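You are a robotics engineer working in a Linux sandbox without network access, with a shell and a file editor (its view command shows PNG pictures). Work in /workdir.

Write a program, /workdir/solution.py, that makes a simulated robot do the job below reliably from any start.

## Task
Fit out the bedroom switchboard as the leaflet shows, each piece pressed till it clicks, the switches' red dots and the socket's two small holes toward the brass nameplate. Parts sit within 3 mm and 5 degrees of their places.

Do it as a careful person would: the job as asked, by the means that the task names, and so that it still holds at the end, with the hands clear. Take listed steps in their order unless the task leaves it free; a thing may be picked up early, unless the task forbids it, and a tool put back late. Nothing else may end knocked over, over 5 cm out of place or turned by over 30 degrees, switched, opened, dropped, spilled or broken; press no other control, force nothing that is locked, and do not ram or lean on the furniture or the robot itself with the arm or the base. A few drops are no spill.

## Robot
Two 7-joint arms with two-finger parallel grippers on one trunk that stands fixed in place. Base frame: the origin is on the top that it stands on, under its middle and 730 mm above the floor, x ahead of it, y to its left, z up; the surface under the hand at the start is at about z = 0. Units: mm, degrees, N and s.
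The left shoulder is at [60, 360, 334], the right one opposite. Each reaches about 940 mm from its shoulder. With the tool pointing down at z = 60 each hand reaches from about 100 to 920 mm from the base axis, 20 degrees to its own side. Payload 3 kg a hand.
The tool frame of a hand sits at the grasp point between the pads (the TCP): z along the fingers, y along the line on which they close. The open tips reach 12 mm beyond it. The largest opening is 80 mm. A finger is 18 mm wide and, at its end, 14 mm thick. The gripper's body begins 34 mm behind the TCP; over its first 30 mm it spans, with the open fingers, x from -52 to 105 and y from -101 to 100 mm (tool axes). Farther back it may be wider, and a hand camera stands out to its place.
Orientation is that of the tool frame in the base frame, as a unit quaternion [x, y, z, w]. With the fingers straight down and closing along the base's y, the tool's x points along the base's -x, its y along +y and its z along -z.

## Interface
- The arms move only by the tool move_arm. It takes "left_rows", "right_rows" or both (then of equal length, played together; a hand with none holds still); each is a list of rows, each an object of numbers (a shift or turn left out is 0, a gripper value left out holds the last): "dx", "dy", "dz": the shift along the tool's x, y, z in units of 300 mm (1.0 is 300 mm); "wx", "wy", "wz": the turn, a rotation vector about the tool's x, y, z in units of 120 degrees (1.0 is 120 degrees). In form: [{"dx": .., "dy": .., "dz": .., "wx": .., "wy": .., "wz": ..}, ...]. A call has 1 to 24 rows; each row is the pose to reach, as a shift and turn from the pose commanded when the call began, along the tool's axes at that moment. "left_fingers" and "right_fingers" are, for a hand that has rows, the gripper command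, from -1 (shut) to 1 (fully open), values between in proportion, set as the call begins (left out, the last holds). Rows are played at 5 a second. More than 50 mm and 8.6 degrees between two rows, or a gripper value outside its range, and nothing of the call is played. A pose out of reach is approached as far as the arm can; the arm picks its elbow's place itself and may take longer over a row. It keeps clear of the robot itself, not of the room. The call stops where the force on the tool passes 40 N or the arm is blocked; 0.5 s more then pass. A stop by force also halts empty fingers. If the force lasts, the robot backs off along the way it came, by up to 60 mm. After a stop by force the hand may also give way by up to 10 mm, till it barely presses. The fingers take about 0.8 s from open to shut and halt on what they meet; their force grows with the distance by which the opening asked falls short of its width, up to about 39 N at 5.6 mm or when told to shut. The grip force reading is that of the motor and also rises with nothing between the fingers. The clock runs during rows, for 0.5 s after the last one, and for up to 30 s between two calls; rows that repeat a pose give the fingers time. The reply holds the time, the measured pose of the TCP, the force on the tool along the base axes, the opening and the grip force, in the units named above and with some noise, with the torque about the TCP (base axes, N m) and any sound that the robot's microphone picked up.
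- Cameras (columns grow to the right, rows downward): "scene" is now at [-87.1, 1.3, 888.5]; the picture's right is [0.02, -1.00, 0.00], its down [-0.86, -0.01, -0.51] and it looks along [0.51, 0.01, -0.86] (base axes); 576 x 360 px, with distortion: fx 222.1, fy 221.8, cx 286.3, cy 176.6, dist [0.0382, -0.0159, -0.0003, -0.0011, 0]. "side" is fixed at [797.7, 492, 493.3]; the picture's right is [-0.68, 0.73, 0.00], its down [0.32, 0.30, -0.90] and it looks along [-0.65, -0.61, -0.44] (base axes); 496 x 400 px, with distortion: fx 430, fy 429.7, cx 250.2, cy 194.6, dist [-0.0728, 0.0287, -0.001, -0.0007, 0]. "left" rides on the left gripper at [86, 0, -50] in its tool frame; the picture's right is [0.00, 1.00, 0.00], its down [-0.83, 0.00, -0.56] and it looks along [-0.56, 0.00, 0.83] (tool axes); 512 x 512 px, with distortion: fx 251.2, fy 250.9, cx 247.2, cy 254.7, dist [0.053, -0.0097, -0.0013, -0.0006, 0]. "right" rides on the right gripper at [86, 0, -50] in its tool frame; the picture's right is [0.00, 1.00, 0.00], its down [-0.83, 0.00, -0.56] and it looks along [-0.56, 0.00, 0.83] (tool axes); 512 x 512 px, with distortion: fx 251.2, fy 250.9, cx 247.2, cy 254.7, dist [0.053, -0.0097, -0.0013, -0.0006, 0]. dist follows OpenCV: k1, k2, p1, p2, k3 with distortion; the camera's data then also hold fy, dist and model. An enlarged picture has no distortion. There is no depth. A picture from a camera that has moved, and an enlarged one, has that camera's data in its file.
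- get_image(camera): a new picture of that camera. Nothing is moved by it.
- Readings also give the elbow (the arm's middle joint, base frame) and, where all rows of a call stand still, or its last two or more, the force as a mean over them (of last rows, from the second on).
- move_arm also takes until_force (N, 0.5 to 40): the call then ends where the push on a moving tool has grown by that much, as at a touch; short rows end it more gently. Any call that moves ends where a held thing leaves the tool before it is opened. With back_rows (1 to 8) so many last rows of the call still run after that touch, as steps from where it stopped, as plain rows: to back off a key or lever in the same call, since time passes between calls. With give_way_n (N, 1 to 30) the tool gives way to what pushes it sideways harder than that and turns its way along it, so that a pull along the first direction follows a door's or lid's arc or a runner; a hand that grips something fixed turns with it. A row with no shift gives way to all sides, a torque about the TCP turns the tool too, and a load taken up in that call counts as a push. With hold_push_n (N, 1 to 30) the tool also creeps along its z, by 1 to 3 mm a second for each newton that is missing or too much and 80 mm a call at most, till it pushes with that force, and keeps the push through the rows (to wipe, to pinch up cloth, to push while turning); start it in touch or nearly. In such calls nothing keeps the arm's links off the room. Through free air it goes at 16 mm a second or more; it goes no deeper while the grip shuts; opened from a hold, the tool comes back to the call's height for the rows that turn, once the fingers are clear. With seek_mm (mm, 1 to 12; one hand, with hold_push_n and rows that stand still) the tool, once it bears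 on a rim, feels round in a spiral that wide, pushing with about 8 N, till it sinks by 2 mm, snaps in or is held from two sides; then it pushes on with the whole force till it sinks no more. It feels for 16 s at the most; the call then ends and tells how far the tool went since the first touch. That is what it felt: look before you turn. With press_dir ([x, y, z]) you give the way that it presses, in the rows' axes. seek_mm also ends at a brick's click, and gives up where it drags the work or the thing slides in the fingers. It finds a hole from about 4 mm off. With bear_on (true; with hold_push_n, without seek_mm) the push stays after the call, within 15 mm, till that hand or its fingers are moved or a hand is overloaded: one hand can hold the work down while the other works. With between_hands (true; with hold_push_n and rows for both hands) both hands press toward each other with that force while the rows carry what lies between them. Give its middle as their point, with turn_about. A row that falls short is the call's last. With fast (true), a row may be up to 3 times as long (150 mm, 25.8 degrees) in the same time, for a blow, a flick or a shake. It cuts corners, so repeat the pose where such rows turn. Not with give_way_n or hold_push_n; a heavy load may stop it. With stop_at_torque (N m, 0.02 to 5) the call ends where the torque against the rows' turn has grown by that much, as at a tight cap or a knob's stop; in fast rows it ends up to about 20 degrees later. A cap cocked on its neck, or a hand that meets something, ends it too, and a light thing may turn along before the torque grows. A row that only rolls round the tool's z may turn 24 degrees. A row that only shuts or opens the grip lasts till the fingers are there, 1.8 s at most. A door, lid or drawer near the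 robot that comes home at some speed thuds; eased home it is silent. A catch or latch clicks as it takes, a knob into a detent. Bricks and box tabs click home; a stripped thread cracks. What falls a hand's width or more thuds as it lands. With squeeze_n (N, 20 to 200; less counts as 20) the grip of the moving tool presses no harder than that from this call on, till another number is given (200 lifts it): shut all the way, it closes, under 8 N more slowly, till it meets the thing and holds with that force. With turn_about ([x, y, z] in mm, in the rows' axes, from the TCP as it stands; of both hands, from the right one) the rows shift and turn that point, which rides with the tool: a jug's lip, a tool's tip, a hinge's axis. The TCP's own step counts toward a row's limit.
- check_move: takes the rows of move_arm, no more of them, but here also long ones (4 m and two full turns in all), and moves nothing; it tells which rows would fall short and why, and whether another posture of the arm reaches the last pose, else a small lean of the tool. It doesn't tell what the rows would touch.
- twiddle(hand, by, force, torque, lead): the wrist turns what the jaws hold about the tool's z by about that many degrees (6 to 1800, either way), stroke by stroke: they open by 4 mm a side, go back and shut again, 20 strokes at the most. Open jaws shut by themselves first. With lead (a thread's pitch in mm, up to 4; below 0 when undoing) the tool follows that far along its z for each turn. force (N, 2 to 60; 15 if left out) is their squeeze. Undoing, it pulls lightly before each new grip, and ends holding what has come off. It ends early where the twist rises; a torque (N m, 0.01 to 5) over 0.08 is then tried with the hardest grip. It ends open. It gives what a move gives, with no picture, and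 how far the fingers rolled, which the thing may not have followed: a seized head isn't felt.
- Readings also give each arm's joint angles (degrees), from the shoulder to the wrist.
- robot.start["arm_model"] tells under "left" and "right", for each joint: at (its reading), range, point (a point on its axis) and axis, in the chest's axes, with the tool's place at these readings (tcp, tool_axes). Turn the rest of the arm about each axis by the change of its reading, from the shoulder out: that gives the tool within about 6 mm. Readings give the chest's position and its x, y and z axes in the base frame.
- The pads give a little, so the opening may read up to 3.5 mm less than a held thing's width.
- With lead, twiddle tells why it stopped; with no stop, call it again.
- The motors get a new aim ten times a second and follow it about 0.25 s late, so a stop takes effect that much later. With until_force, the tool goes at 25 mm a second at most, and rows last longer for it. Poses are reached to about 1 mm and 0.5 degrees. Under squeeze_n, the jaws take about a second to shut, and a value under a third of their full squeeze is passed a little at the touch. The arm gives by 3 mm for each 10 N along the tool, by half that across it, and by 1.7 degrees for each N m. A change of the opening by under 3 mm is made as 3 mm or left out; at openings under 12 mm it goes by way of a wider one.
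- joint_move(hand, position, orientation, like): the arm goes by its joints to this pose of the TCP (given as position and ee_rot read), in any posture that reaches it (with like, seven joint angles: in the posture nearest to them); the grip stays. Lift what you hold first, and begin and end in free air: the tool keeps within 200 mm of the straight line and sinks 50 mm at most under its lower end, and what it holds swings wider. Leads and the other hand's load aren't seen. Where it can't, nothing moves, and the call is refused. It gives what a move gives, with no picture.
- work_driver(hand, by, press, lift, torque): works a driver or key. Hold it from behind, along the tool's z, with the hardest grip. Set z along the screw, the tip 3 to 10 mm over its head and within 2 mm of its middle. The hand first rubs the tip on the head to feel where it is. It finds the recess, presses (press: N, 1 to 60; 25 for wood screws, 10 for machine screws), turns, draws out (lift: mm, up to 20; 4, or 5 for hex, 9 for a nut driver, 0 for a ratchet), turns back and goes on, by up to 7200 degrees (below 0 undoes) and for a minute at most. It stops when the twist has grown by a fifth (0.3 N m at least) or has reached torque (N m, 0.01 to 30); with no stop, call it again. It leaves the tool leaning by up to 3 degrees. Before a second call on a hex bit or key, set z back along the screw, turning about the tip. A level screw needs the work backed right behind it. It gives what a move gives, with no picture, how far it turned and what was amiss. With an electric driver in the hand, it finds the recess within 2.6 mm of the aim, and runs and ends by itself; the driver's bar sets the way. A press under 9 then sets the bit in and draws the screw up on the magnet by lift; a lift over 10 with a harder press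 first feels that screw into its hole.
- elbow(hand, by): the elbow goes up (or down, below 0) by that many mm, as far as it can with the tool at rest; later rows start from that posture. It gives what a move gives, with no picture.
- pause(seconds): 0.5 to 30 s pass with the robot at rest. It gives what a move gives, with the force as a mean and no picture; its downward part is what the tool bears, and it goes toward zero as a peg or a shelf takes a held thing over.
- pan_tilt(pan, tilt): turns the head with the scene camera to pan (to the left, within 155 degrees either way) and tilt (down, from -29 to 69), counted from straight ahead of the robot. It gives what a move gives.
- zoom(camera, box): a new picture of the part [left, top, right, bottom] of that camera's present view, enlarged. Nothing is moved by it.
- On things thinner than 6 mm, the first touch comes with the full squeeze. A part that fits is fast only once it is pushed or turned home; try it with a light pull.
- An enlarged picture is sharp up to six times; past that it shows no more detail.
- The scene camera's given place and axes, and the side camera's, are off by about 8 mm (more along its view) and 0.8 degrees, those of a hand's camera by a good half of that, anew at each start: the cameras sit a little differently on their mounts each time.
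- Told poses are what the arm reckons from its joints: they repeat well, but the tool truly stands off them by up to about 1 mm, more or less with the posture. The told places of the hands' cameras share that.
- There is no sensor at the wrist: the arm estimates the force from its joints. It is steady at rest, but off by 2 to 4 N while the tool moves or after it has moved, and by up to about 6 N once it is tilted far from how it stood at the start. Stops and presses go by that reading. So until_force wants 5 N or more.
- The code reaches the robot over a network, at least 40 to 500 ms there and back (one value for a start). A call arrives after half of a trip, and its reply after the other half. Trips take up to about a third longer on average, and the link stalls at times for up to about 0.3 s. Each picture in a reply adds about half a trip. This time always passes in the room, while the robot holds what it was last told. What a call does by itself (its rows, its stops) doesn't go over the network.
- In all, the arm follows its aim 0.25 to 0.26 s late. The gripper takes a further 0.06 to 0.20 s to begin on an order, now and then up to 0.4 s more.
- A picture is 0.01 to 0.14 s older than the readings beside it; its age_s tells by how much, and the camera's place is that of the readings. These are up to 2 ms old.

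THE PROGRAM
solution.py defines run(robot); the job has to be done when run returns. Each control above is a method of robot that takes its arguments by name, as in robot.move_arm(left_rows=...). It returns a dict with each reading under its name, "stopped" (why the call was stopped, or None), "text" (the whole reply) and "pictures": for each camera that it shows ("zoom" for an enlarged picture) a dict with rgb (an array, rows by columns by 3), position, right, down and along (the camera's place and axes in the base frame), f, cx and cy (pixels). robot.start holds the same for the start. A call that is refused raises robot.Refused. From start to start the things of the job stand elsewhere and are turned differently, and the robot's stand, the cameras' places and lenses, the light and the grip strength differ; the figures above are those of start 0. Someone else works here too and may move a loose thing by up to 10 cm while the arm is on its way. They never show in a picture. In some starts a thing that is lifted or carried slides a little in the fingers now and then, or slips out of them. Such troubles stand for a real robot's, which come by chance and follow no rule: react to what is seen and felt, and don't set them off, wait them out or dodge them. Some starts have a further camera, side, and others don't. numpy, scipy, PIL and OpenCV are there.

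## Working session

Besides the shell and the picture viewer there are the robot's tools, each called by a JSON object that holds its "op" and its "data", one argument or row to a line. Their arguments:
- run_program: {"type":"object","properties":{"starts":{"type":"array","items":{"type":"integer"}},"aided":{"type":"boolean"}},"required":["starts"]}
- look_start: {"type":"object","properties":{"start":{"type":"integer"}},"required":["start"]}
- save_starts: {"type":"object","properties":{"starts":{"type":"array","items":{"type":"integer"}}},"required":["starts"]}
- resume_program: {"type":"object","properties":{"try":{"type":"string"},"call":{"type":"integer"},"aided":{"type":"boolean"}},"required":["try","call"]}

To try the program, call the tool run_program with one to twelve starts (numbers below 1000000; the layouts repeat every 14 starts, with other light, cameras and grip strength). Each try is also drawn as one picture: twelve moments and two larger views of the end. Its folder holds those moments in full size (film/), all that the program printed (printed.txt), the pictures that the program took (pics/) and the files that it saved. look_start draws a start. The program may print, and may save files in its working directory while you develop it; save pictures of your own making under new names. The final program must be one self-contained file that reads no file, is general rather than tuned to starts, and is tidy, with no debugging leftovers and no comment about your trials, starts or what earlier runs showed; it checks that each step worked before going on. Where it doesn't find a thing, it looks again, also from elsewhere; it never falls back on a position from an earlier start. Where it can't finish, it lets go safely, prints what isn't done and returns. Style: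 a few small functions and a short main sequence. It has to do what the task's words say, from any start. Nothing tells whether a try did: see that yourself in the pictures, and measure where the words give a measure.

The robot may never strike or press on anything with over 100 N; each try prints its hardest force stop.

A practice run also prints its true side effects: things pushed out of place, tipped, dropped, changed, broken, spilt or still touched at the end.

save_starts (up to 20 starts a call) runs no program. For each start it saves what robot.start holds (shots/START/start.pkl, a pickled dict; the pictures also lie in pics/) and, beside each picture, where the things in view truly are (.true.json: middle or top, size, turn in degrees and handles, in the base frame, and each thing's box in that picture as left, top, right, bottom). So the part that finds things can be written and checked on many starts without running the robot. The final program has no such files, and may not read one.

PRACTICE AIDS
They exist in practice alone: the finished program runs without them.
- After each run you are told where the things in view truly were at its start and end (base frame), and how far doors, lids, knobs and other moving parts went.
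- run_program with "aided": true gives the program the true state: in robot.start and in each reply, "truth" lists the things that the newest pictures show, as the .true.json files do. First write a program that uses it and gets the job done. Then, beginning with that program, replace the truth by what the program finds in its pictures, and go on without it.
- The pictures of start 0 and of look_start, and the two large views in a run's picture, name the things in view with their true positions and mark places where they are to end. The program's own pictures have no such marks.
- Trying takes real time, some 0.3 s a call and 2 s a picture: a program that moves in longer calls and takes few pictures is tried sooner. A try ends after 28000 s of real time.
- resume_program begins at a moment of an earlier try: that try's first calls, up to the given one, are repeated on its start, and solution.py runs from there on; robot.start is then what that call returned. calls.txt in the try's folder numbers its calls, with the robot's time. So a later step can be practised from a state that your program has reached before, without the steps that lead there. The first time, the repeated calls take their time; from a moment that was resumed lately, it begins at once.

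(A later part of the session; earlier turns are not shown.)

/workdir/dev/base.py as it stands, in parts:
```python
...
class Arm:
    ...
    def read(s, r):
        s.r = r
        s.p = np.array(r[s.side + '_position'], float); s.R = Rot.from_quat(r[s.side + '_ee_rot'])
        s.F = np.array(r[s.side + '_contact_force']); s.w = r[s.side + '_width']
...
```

View /workdir/pics/sheet.png

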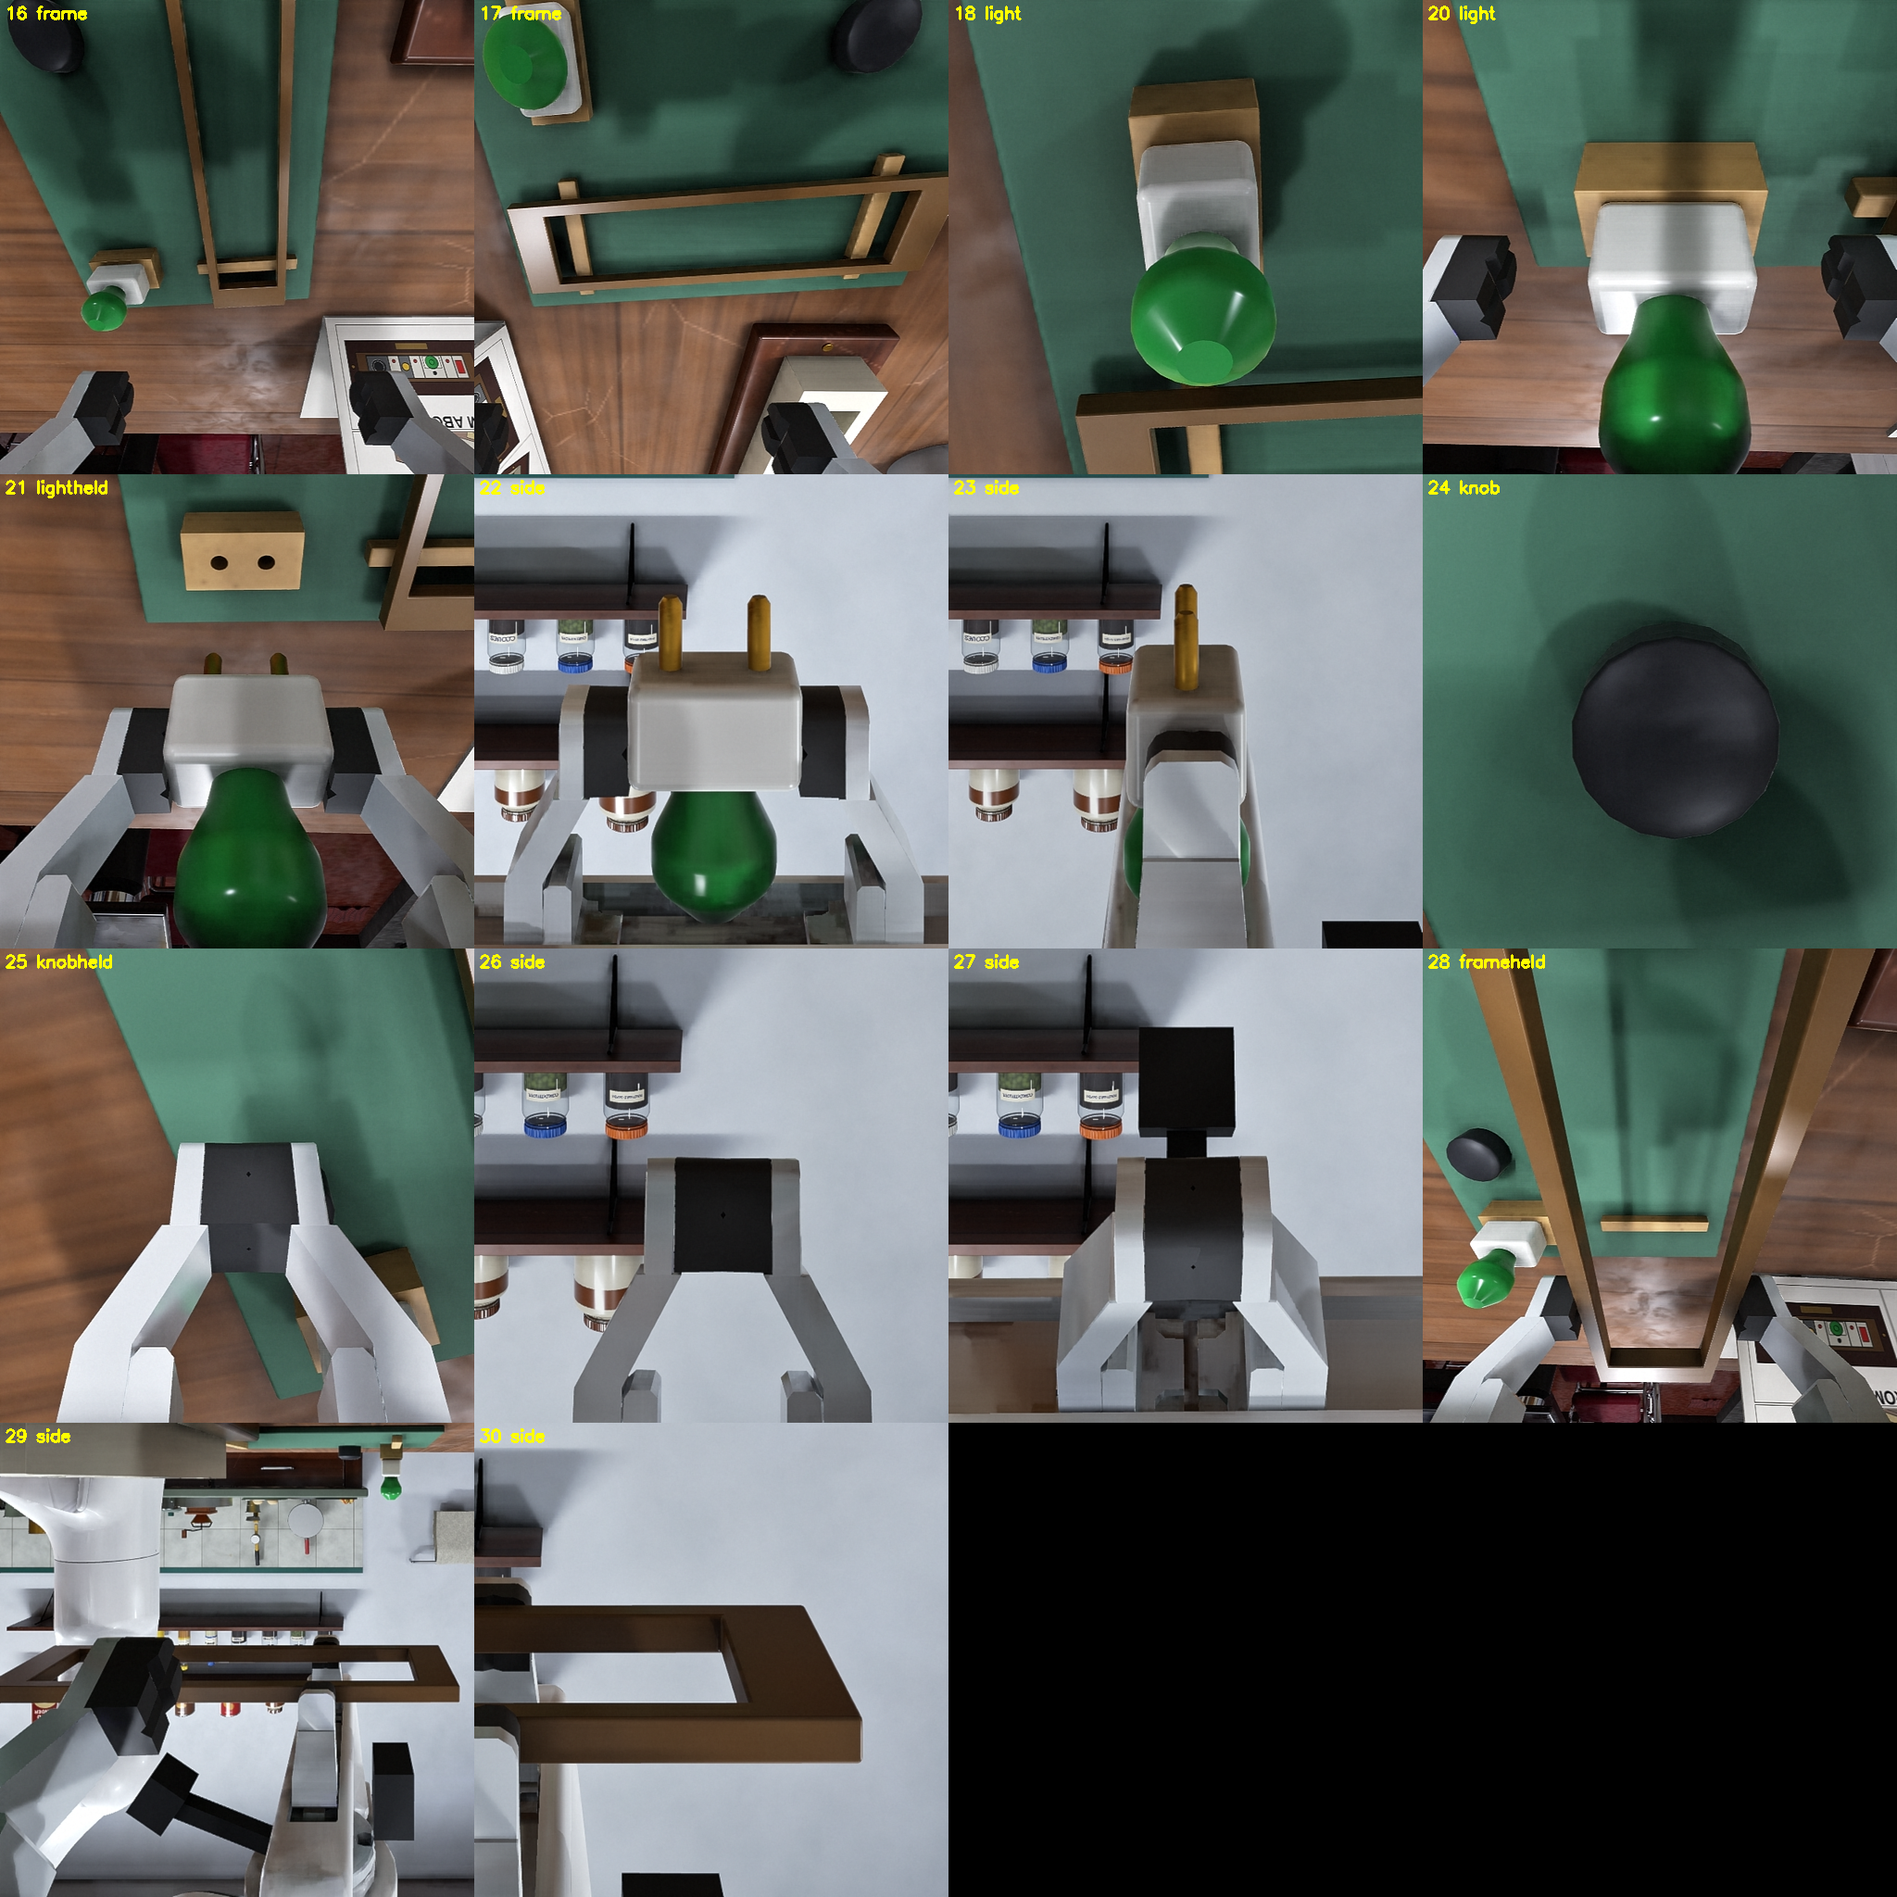

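```bash
cd /workdir; cat > dev/core0.py <<'EOF'
import numpy as np, cv2, pickle, glob
from scipy.spatial.transform import Rotation as Rot
from scipy.optimize import least_squares
np.set_printoptions(precision=2, suppress=True, linewidth=200)
inv=np.linalg.inv
def pose(x=0,y=0,z=0,yaw=0,tilt=0):
    T=np.eye(4); T[:3,:3]=Rot.from_euler('ZY',[yaw,tilt],degrees=True).as_matrix(); T[:3,3]=x,y,z; return T
def twist(v):
    T=np.eye(4); T[:3,:3]=Rot.from_rotvec(v[3:6],degrees=True).as_matrix(); T[:3,3]=v[:3]; return T
def apply(T,X): return np.asarray(X,float)@T[:3,:3].T+T[:3,3]
BALL=np.array([(i,j,k) for i in range(3) for j in range(3) for k in range(3) if i+j+k],float); BALL/=np.linalg.norm(BALL,axis=1)[:,None]
def block(w,d,z0,z1,x=0,y=0,r=0):
    s=np.array([(i,j,k) for i in(-1,1) for j in(-1,1) for k in(-1,1)])[:,None]
    return (s*(np.array([w,d,z1-z0])/2-r+r*(BALL if r else BALL[:1]))).reshape(-1,3)+[x,y,(z0+z1)/2]
def lathe(prof,x=0,y=0):
    a=np.linspace(0,2*np.pi,32,endpoint=False)
    return np.vstack([np.c_[x+r*np.cos(a),y+r*np.sin(a),0*a+z] for r,z in prof])
class View:
    def __init__(s,p):
        s.rgb=p['rgb']; s.img=cv2.GaussianBlur(np.sqrt(p['rgb'].astype('f4')/255),(0,0),1.0)
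        s.told=np.eye(4); s.told[:3,:3]=Rot.from_matrix(np.c_[p['right'],p['down'],p['along']]).as_matrix(); s.told[:3,3]=p['position']
        s.f=p['f']; s.c=np.array([p['cx'],p['cy']]); s.cam=s.told
    def pix(s,X): return s.f*X[...,:2]/np.maximum(X[...,2:],5)+s.c
def outline(view,shapes,T,gap=7):
    M=inv(view.cam)@T; out=[]; hulls=[]; off=0
    for k,(P,sign,solid) in enumerate(shapes):
        uv=view.pix(apply(M,P)).astype('f4'); i=cv2.convexHull(uv,returnPoints=False)[:,0]; j=np.roll(i,-1)
        e=uv[j]-uv[i]; l=np.linalg.norm(e,axis=1)+1e-9; c=np.r_[0,np.cumsum(l)]; n=np.c_[e[:,1],-e[:,0]]/l[:,None]
        s=np.arange(gap/2,c[-1],max(min(gap,c[-1]/16),c[-1]/2000)); m=np.searchsorted(c,s)-1; t=(s-c[m])/l[m]
        z0,z1=np.maximum(apply(M,P[i[m]])[:,2],5),np.maximum(apply(M,P[j[m]])[:,2],5); q=uv[i[m]]+t[:,None]*e[m]; t=t*z0/(t*z0+(1-t)*z1)
        ok=((q>6)&(q<505)).all(1)
        for hn,hd in hulls: ok&=(q@hn.T-hd).max(1)>2.5
        if solid: hulls.append((n,(n*uv[i]).sum(1)))
        out.append(np.c_[i[m]+off,j[m]+off,t,q,n[m],0*t+sign,0*t+k][ok]); off+=len(P)
    return np.vstack(out)
def edges(view,q,n,sign,reach):
    s=np.arange(-reach-2,reach+3); t=n[:,::-1]*[1,-1]
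    g=q[:,None]+s[None,:,None]*n[:,None]
    prof=sum(cv2.remap(view.img,(g+k*t[:,None]).astype('f4'),None,cv2.INTER_LINEAR,borderMode=cv2.BORDER_REPLICATE) for k in(-2,0,2))/3
    d=prof[:,2:]-prof[:,:-2]; mag=np.linalg.norm(d,axis=2); mag[sign[:,None]*d.sum(2)>0]*=0.2
    a,b,c=mag[:,:-2],mag[:,1:-1],mag[:,2:]; s=s[2:-2]
    sc=np.where((b>=a)&(b>=c),b/(b+0.06)*np.exp(-(s/reach)**2),0); k=sc.argmax(1); r=np.arange(len(q))
    a,b,c=a[r,k],b[r,k],c[r,k]
    return s[k]+np.clip(.5*(a-c)/(a-2*b+c-1e-9),-.5,.5), np.where((sc[r,k]>0)&(b>0.02),b/(b+0.06),0)
def adjust(views,build,x,reaches=(4,3,2,1.2,.8,.6),prior=None):
    """build(x)->(shapes,[T per view],mount)"""
    x=np.array(x,float); x0=x.copy()
    for mm in reaches:
        sh,Ts,mount=build(x); D=[]
        for v,T in zip(views,Ts):
            v.cam=v.told@mount; o=outline(v,sh,T); ppm=v.f/np.linalg.norm(v.cam[:3,3]-T[:3,3])
            d,w=edges(v,o[:,3:5],o[:,5:7],o[:,7],max(3,int(mm*ppm))); D.append((o,d,w,ppm))
        def res(x):
            sh,Ts,mount=build(x); P=np.vstack([s[0] for s in sh]); r=[]
            for v,T,(o,d,w,ppm) in zip(views,Ts,D):
                X=P[o[:,0].astype(int)]*(1-o[:,2:3])+P[o[:,1].astype(int)]*o[:,2:3]
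                r.append(w*(((v.pix(apply(inv(v.told@mount)@T,X))-o[:,3:5])*o[:,5:7]).sum(1)-d)/ppm)
            return np.r_[np.concatenate(r),(x-x0)*(0.02 if prior is None else prior)]
        s=least_squares(res,x,loss='cauchy',f_scale=mm/4,max_nfev=15,diff_step=None); x=s.x
    return x,np.median(abs(s.fun[s.fun!=0]))
def draw(v,sh,T,scale=1):
    m=cv2.resize(v.rgb,None,fx=scale,fy=scale,interpolation=cv2.INTER_CUBIC).copy(); o=outline(v,sh,T); d,w=edges(v,o[:,3:5],o[:,5:7],o[:,7],4)
    for q,dd,ww in zip(o[:,3:5],d,w): cv2.circle(m,tuple(np.round(((q+.5)*scale-.5)*16).astype(int)),20,(0,255,255) if ww>0 and abs(dd)<1.2 else (255,0,255),-1,cv2.LINE_AA,4)
    return m
def sheet(ims,n,name='pics/sheet.png'):
    ims=list(ims)
    while len(ims)%n: ims.append(ims[0]*0)
    cv2.imwrite(name,np.vstack([np.hstack(ims[i:i+n]) for i in range(0,len(ims),n)])[...,::-1])
def load(r): return pickle.load(open(glob.glob('runs/%s*'%r)[0]+'/shots.pkl','rb'))
EOF
cat > dev/m1.py <<'EOF'
from core0 import *
def board(g):
    L,W,pitch,bw,bl,z0,nw,nd,ny=g
    sh=[(block(bw+pitch*dbl,bl,52,52,x=u*pitch),-1,0) for u,dbl in((-4,0),(-3,0),(-1.5,1),(0,0),(1,0),(2,0),(3.5,1))]
    return sh+[(block(L,W,z0,52),1,1),(block(nw,nd,z0+.5,z0+.5,y=ny),1,0)]
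g0=[250,60,23,19.8,40,16,70,16,-43]
for run,idx in(('006',range(9)),('007',range(6))):
    S=load(run); V=[View(S[i]) for i in idx]
    b=lambda x:(board(g0),[pose(x[0],x[1],0,x[2])]*len(V),twist(x[3:9]))
    x,e=adjust(V,b,[210,-84,-91,0,0,0,0,0,0],(8,6,4,3,2,1.2)); print(x,e)
    b=lambda x:(board(x[10:]),[pose(x[0],x[1],x[9],x[2])]*len(V),twist(x[3:9]))
    x,e=adjust(V,b,np.r_[x,0,g0],(3,2,2,1.2,.8,.6)); print(x[:10],x[10:],e)
    np.save(f'dev/mount{run}.npy',x[3:9]); m=twist(x[3:9])
    for v in V:
        y,e=adjust([v],lambda y:(board(x[10:]),[pose(x[0],x[1],x[9],x[2])@twist(y)],m),np.zeros(6),(2,1,.6)); print('  ',y,e)
sheet([draw(v,board(x[10:]),pose(x[0],x[1],x[9],x[2])) for v in V],3)
EOF
time python3 dev/m1.py
```

```text
[210.78 -83.35 -90.55  -0.16  -2.71  -4.87   0.49   0.04   0.13] 0.1674624924924771
[210.85 -83.43 -90.5   -0.09  -1.28  -6.29   0.47   0.03   0.08   2.41] [249.16  60.03  22.96  19.54  39.64  18.72  69.69  14.05 -42.39] 0.09591879547386455
   [ 0.14  0.01 -0.33 -0.06  0.07  0.01] 0.045453117017799964
   [ 0.02 -0.   -0.03 -0.24 -0.05 -0.02] 0.0628954116958527
   [-0.09 -0.17 -0.28 -0.06 -0.09  0.01] 0.06505390363394178
   [ 0.23 -0.03 -0.09 -0.08 -0.1  -0.04] 0.04784564575150824
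   [ 0.1   0.1   0.06 -0.04 -0.02 -0.01] 0.047182755059041646
   [-0.14 -0.06 -0.14 -0.07 -0.01  0.02] 0.059472945483467
   [ 0.09 -0.26  0.01 -0.2  -0.01  0.02] 0.03139287895162691
   [-0.28 -0.32 -0.23 -0.17  0.12 -0.06] 0.035611938157719
   [ 0.1   0.13  0.17 -0.15 -0.06  0.08] 0.03705364484131703
[210.16 -85.34 -90.58  -1.12  -4.68   0.28   0.04  -0.35   0.18] 0.15256803112922432
[210.26 -85.22 -90.89  -0.76  12.9  -24.79   0.05  -0.48   0.41  31.07] [249.16  59.97  22.92  19.56  39.66  18.63  69.62  13.93 -42.49] 0.08058837230849134
   [ 0.26 -0.04  0.01 -0.02 -0.22  0.01] 0.05793883448955507
   [ 0.02 -0.16  0.05 -0.2  -0.13  0.01] 0.04745234405962044
   [ 0.01 -0.05 -0.09 -0.01 -0.07  0.01] 0.05361823961570447
   [-0.11 -0.04  0.12 -0.11 -0.02 -0.01] 0.039255608663240835
   [ 0.09  0.01  0.09 -0.19 -0.06  0.01] 0.06702085860988448
   [ 0.02 -0.02  0.08 -0.23 -0.07  0.06] 0.03313356605187772
real	0m3.066s
user	0m4.768s
sys	0m0.197s
```

View /workdir/pics/sheet.png

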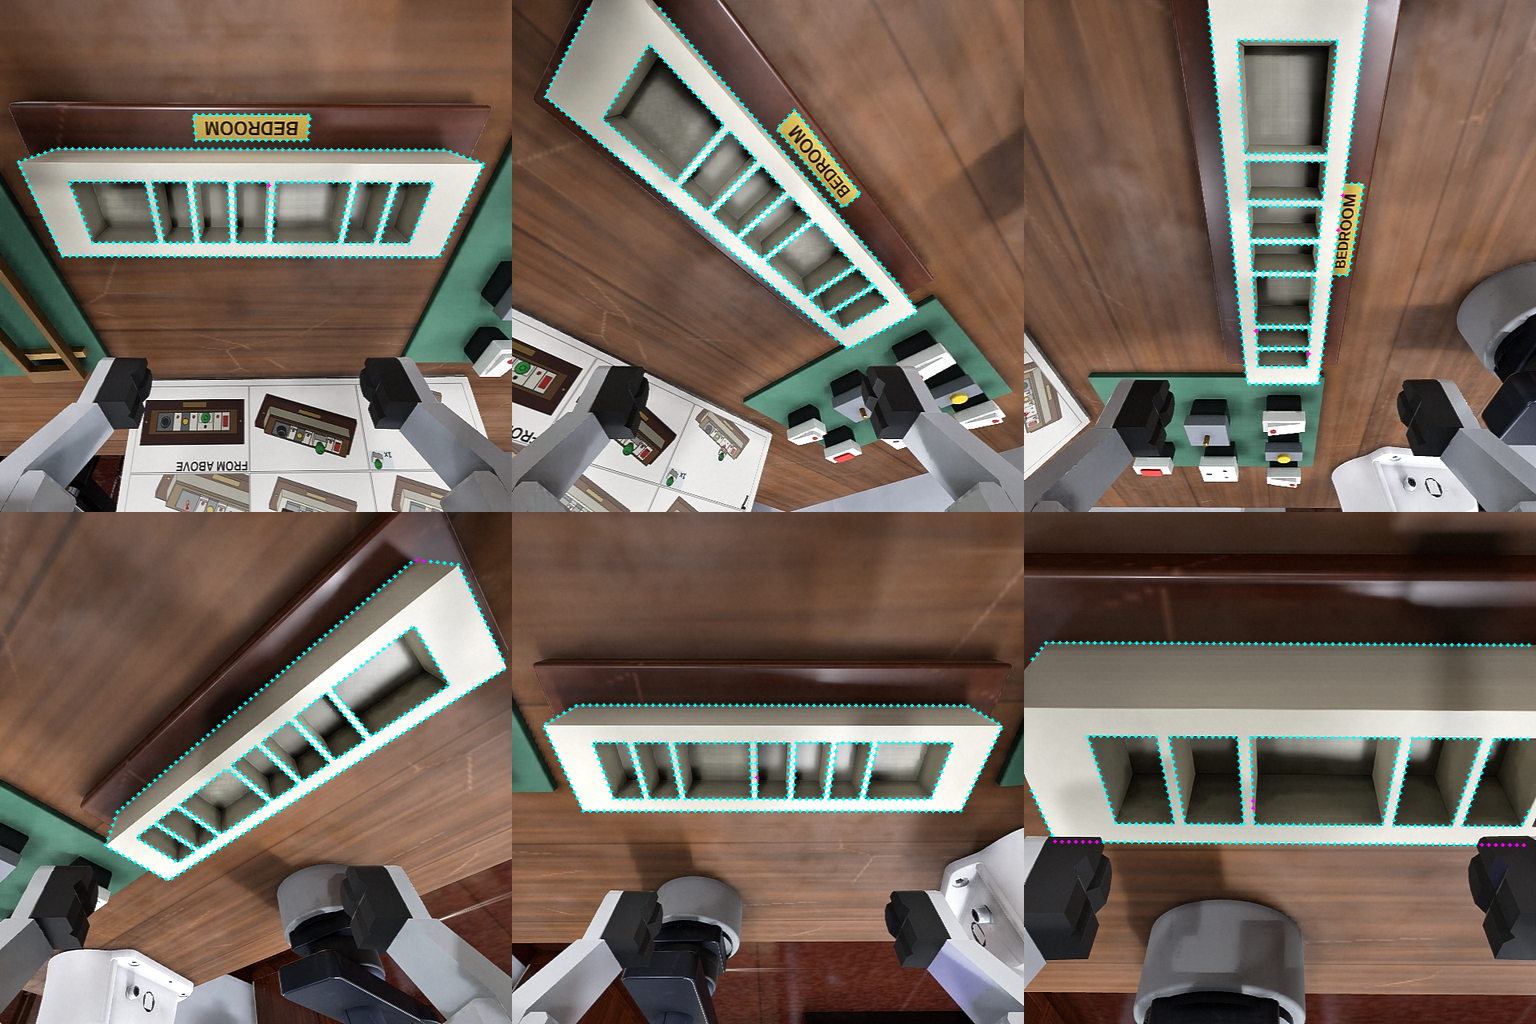

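```bash
cd /workdir; cat > dev/m2.py <<'EOF'
from core0 import *
def board():
    sh=[(block(19.6+23*dbl,39.7,52,52,x=u*23),-1,0) for u,dbl in((-4,0),(-3,0),(-1.5,1),(0,0),(1,0),(2,0),(3.5,1))]
    return sh+[(block(250,60,18,52),1,1),(block(70,14,18.8,18.8,y=-42.5),1,0)]
M={}
for run,idx,side in(('006',range(9),'left'),('007',range(6),'right')):
    S=load(run); V=[View(S[i]) for i in idx]
    x,e=adjust(V,lambda x:(board(),[pose(x[0],x[1],0,x[2])]*len(V),twist(x[3:9])),[210,-84,-91,0,0,0,0,0,0],(8,6,4,3,2,1.2,.8,.6)); print(x,e); M[side]=twist(x[3:9])
ims=[]
def meas(name,idx,f,p0,g0,z=8,S=S,pr=.05):
    V=[View(S[i]) for i in idx]; m=M[S[idx[0]]['side']]
    x,e=adjust(V,lambda x:(f(g0),[pose(x[0],x[1],z,x[2])]*len(V),m),p0,(3,2,2))
    x,e=adjust(V,lambda x:(f(x[3:]),[pose(x[0],x[1],z,x[2])]*len(V),m),np.r_[x,g0],(3,2,2,1.2,.8,.6),prior=pr); print(name,x[:3],x[3:],e)
    ims.extend(draw(v,f(x[3:]),pose(x[0],x[1],z,x[2])) for v in V[:2]); return x
def mod(w,d,bw,bd,r,top=32,sign=1): return [(block(w,d,20,top,r=r),sign,1),(np.vstack([block(bw,bd,3,20),block(bw-2,bd-2,0,0)]),-1,1)]
meas('reg',[6,7],lambda g:[(lathe([(g[0],32),(g[0],g[1]-.7),(g[0]-.7,g[1])]),0,1)]+mod(*g[2:],sign=0),[295,155,-90],[2.5,42,45,45,42,39,1,32])
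meas('sock',[8,9],lambda g:[(lathe([(g[0],32)],x=s*g[1],y=g[2]),-1,0) for s in(-1,1)]+[(lathe([(g[3],32)],y=g[4]),-1,0)]+mod(*g[5:]),[295,255,-90],[2.8,9.5,-8,3.5,11,45,45,42,39,1,32])
meas('bell',[10,11],lambda g:[(lathe([(g[0],32),(g[0],g[1])],y=g[2]),0,1)]+mod(*g[3:],sign=0),[210,205,-90],[7.5,36,0,22,45,19,39,1,32])
meas('ind',[12,13],lambda g:[(block(g[0],g[1],32,g[2],y=g[3],r=.5),-1,1)]+mod(*g[4:]),[380,245,-90],[13,26,35,0,22,45,19,39,1,32])
meas('sw',[14,15],lambda g:[(lathe([(g[0],g[1])],y=g[2]),-1,0),(np.vstack([block(g[3],0,32,g[4],y=-g[5]),block(g[3],0,32,32.5,y=g[5])]),0,1)]+mod(*g[6:]),[380,165,-90],[3.5,36,-11,16,37,17,22,45,19,39,1,32])
meas('frame',[16,17],lambda g:[(block(g[0],g[1],9,9),0,0),(block(g[2],g[3],0,9),0,1)],[306,-314,4],[208,46,250,60],z=16)
meas('light',[18,19,20],lambda g:[(lathe([(g[0],g[1]),(g[2],g[3]),(g[4],g[5]),(g[6],g[7])]),0,1),(block(g[8],g[9],15,g[10],r=g[11]),1,1)],[398,-403,-86],[7,36,12.5,50,12,59,4.5,67,36,27,36,2.5],z=11)
meas('knob',[24],lambda g:[(lathe([(g[0],0),(g[1],g[2])]),0,1)],[253,-414,0],[15.5,15,17],pr=.5)
sheet(ims,4)
EOF
time python3 dev/m2.py
```

```text
[210.79 -83.43 -90.54  -0.07  -2.69  -4.66   0.47   0.02   0.11] 0.11860315588202067
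[210.18 -85.34 -90.4   -1.36  -4.75   0.46  -0.01  -0.26   0.02] 0.08779575233719392
reg [294.82 153.71 -89.94] [ 2.9  41.78 45.28 45.01 41.24 38.56  1.12 32.11] 0.03296456986027364
sock [294.72 253.72 -89.95] [ 2.95  9.51 -8.95  3.96 12.49 45.23 44.9  40.98 38.43  0.16 32.14] 0.05431002029075667
bell [209.89 203.7  -89.93] [ 7.93 34.74 -0.06 22.39 45.18 17.61 38.98  1.06 31.89] 0.022583792813207444
ind [379.77 243.91 -89.9 ] [13.77 25.74 34.6   0.01 22.3  45.1  18.56 38.94  0.91 31.75] 0.035193286119336274
sw [379.84 163.99 -89.99] [  3.64  36.9  -11.46  16.99  36.54  17.09  22.24  44.92  18.49  38.81   0.6   31.62] 0.060617105002207294
frame [ 306.3  -315.17    4.25] [208.51  47.03 247.61  59.66] 0.059588865816364536
light [ 397.35 -402.99  -86.  ] [ 6.23 36.57 13.37 51.62 12.87 59.51  5.79 67.17 36.58 24.25 37.82  3.89] 0.10856832129022162
knob [ 251.91 -413.41   51.88] [14.23 14.51 16.91] 0.04558200302558646
real	0m2.745s
user	0m3.777s
sys	0m0.136s
```

View /workdir/pics/sheet.png

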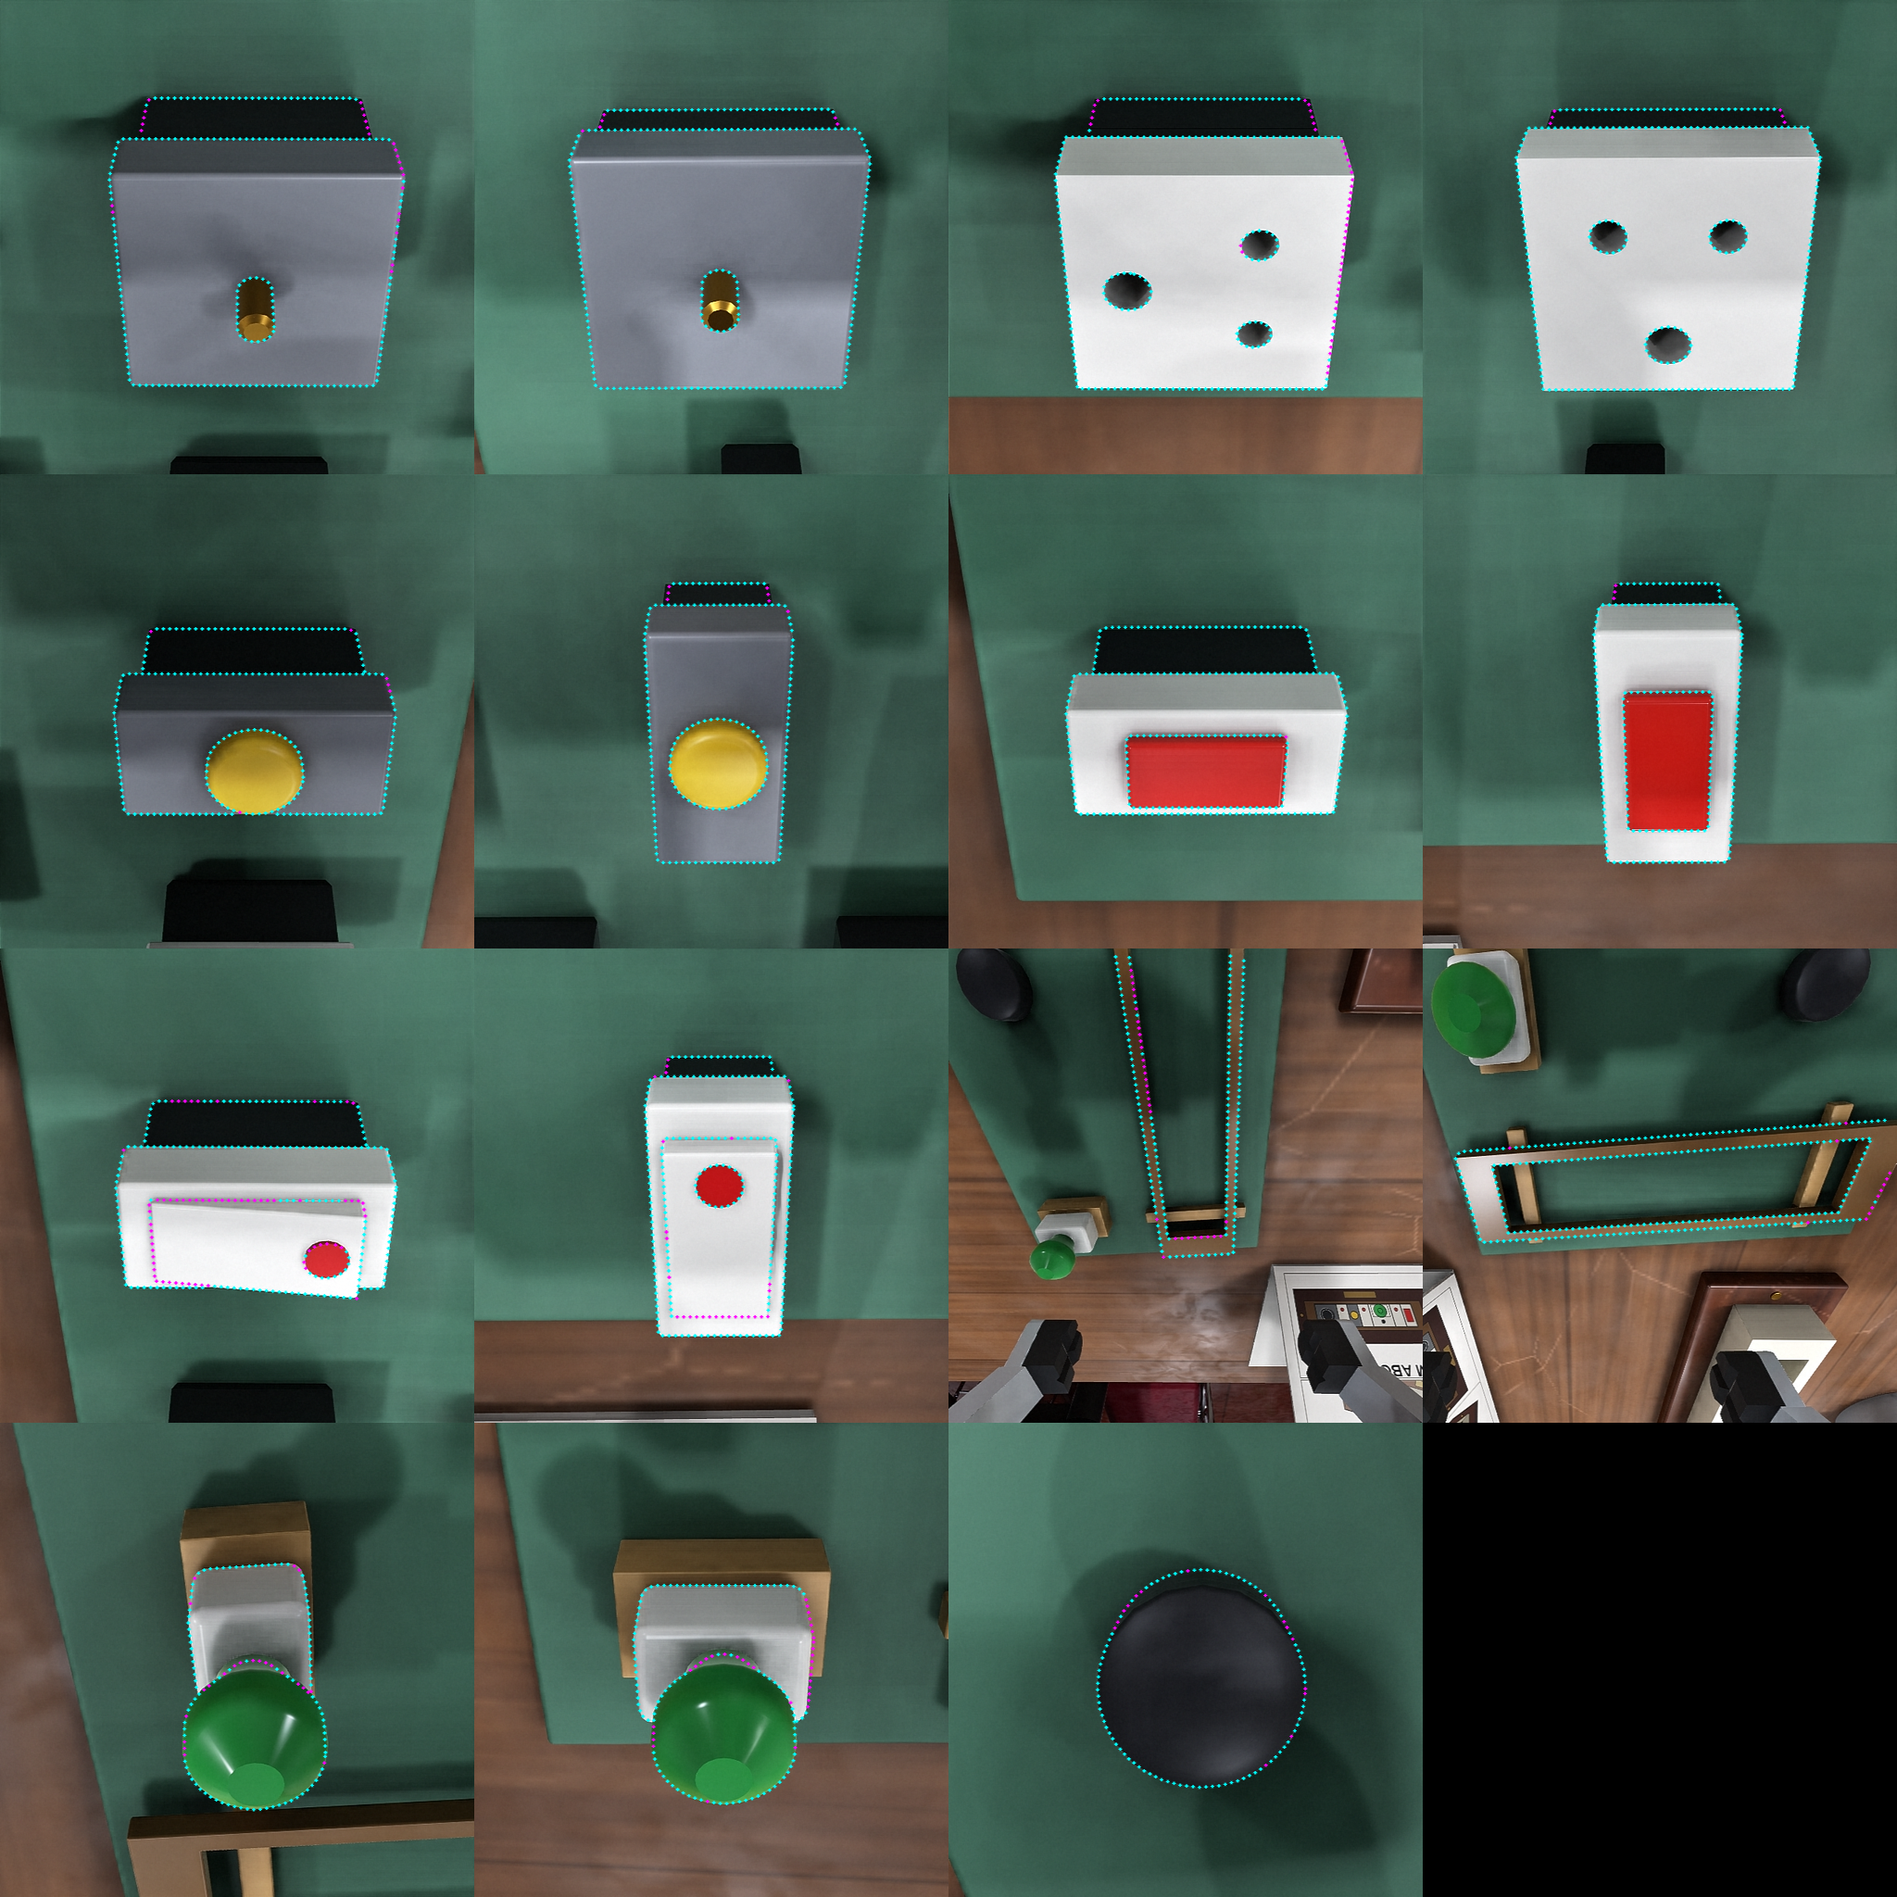

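```bash
cd /workdir; cat > dev/m3.py <<'EOF'
exec(open('dev/m2.py').read().split("ims=[]")[0])
S=load('007'); idx=[18,19,20,21,22,23]; V=[View(S[i]) for i in idx]
for v,i in zip(V,idx): v.told=v.told@M[S[i]['side']]
def light(g,under):
    sh=[(lathe([(g[0],37),(g[1],g[2]),(g[3],g[4]),(g[5],g[6]),(g[7],67)]),0,1),(block(g[8],g[9],15,g[10],r=g[11]),0,1)]
    pins=[(lathe([(g[12]-1,0),(g[12],2),(g[12],15)],x=s*9.5),0,1) for s in(-1,1)]
    return pins+sh[::-1] if under else sh+pins
g0=np.array([7,11.5,48,13.4,54,12,61,5.5,36,24,37,2.5,2.5])
P0=[pose(397.3,-403,11,-86)]*3+[pose(398,-403,79,-86),pose(350,-48,129,0),pose(350,-48,129,90)]
und=[0,0,0,0,1,1]; Ts=[]
for v,T,u in zip(V,P0,und):
    y,e=adjust([v],lambda y:(light(g0,u)[:(2 if T[2,3]<20 else 4)],[T@twist(y)],np.eye(4)),np.zeros(6),(4,3,2,1.2,.8),prior=.5); print(y,e); Ts.append(T@twist(y))
for grp,u in(([0,1,2],0),([3],0),([4,5],1)):
    f=lambda x:(light(x[:13],u)[:(2 if grp[0]==0 else 4)],[Ts[k]@twist(x[13+6*n:19+6*n]) for n,k in enumerate(grp)],np.eye(4))
    x,e=adjust([V[k] for k in grp],f,np.r_[g0,np.zeros(6*len(grp))],(2,1.2,.8,.6),prior=np.r_[[.05]*13,[.5]*6*len(grp)]); print(x[:13],e)
    sh,T2,_=f(x)
    for k,T in zip(grp,T2): V[k].pic=draw(V[k],sh,T)
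sheet([v.pic for v in V[2:]],4)
EOF
time python3 dev/m3.py
```

```text
[210.79 -83.43 -90.54  -0.07  -2.69  -4.66   0.47   0.02   0.11] 0.11860315588202067
[210.18 -85.34 -90.4   -1.36  -4.75   0.46  -0.01  -0.26   0.02] 0.08779575233719392
[-0.63 -0.05  1.36  0.03  2.58  0.26] 0.060845521460611306
[ 0.18  0.98  0.1   1.44 -0.06  0.3 ] 0.04453725194785337
[-0.23  2.96  0.04  3.43 -0.11  0.01] 0.11077821039316037
[-0.14 -0.39 -3.16  1.25  0.15 -0.13] 0.1528679696547726
[ 1.67 -3.02  0.11 -0.2  -0.29 -0.28] 0.10685139124309626
[-2.59 -0.82  0.19  0.02  0.8   0.13] 0.09659264592026612
[ 7.66 13.32 52.41 13.42 55.07 12.87 59.91  4.76 36.18 24.2  36.97  3.13  2.5 ] 0.03768373346596168
[ 7.38 11.5  48.   13.65 53.26 13.35 59.37  6.59 36.47 24.37 37.47  3.63  2.46] 0.039908884858010814
[ 6.27 13.07 50.42 13.49 54.4  12.87 58.9   5.3  36.24 24.19 37.27  3.23  2.42] 0.04434565697182195
real	0m3.480s
user	0m5.239s
sys	0m0.187s
```

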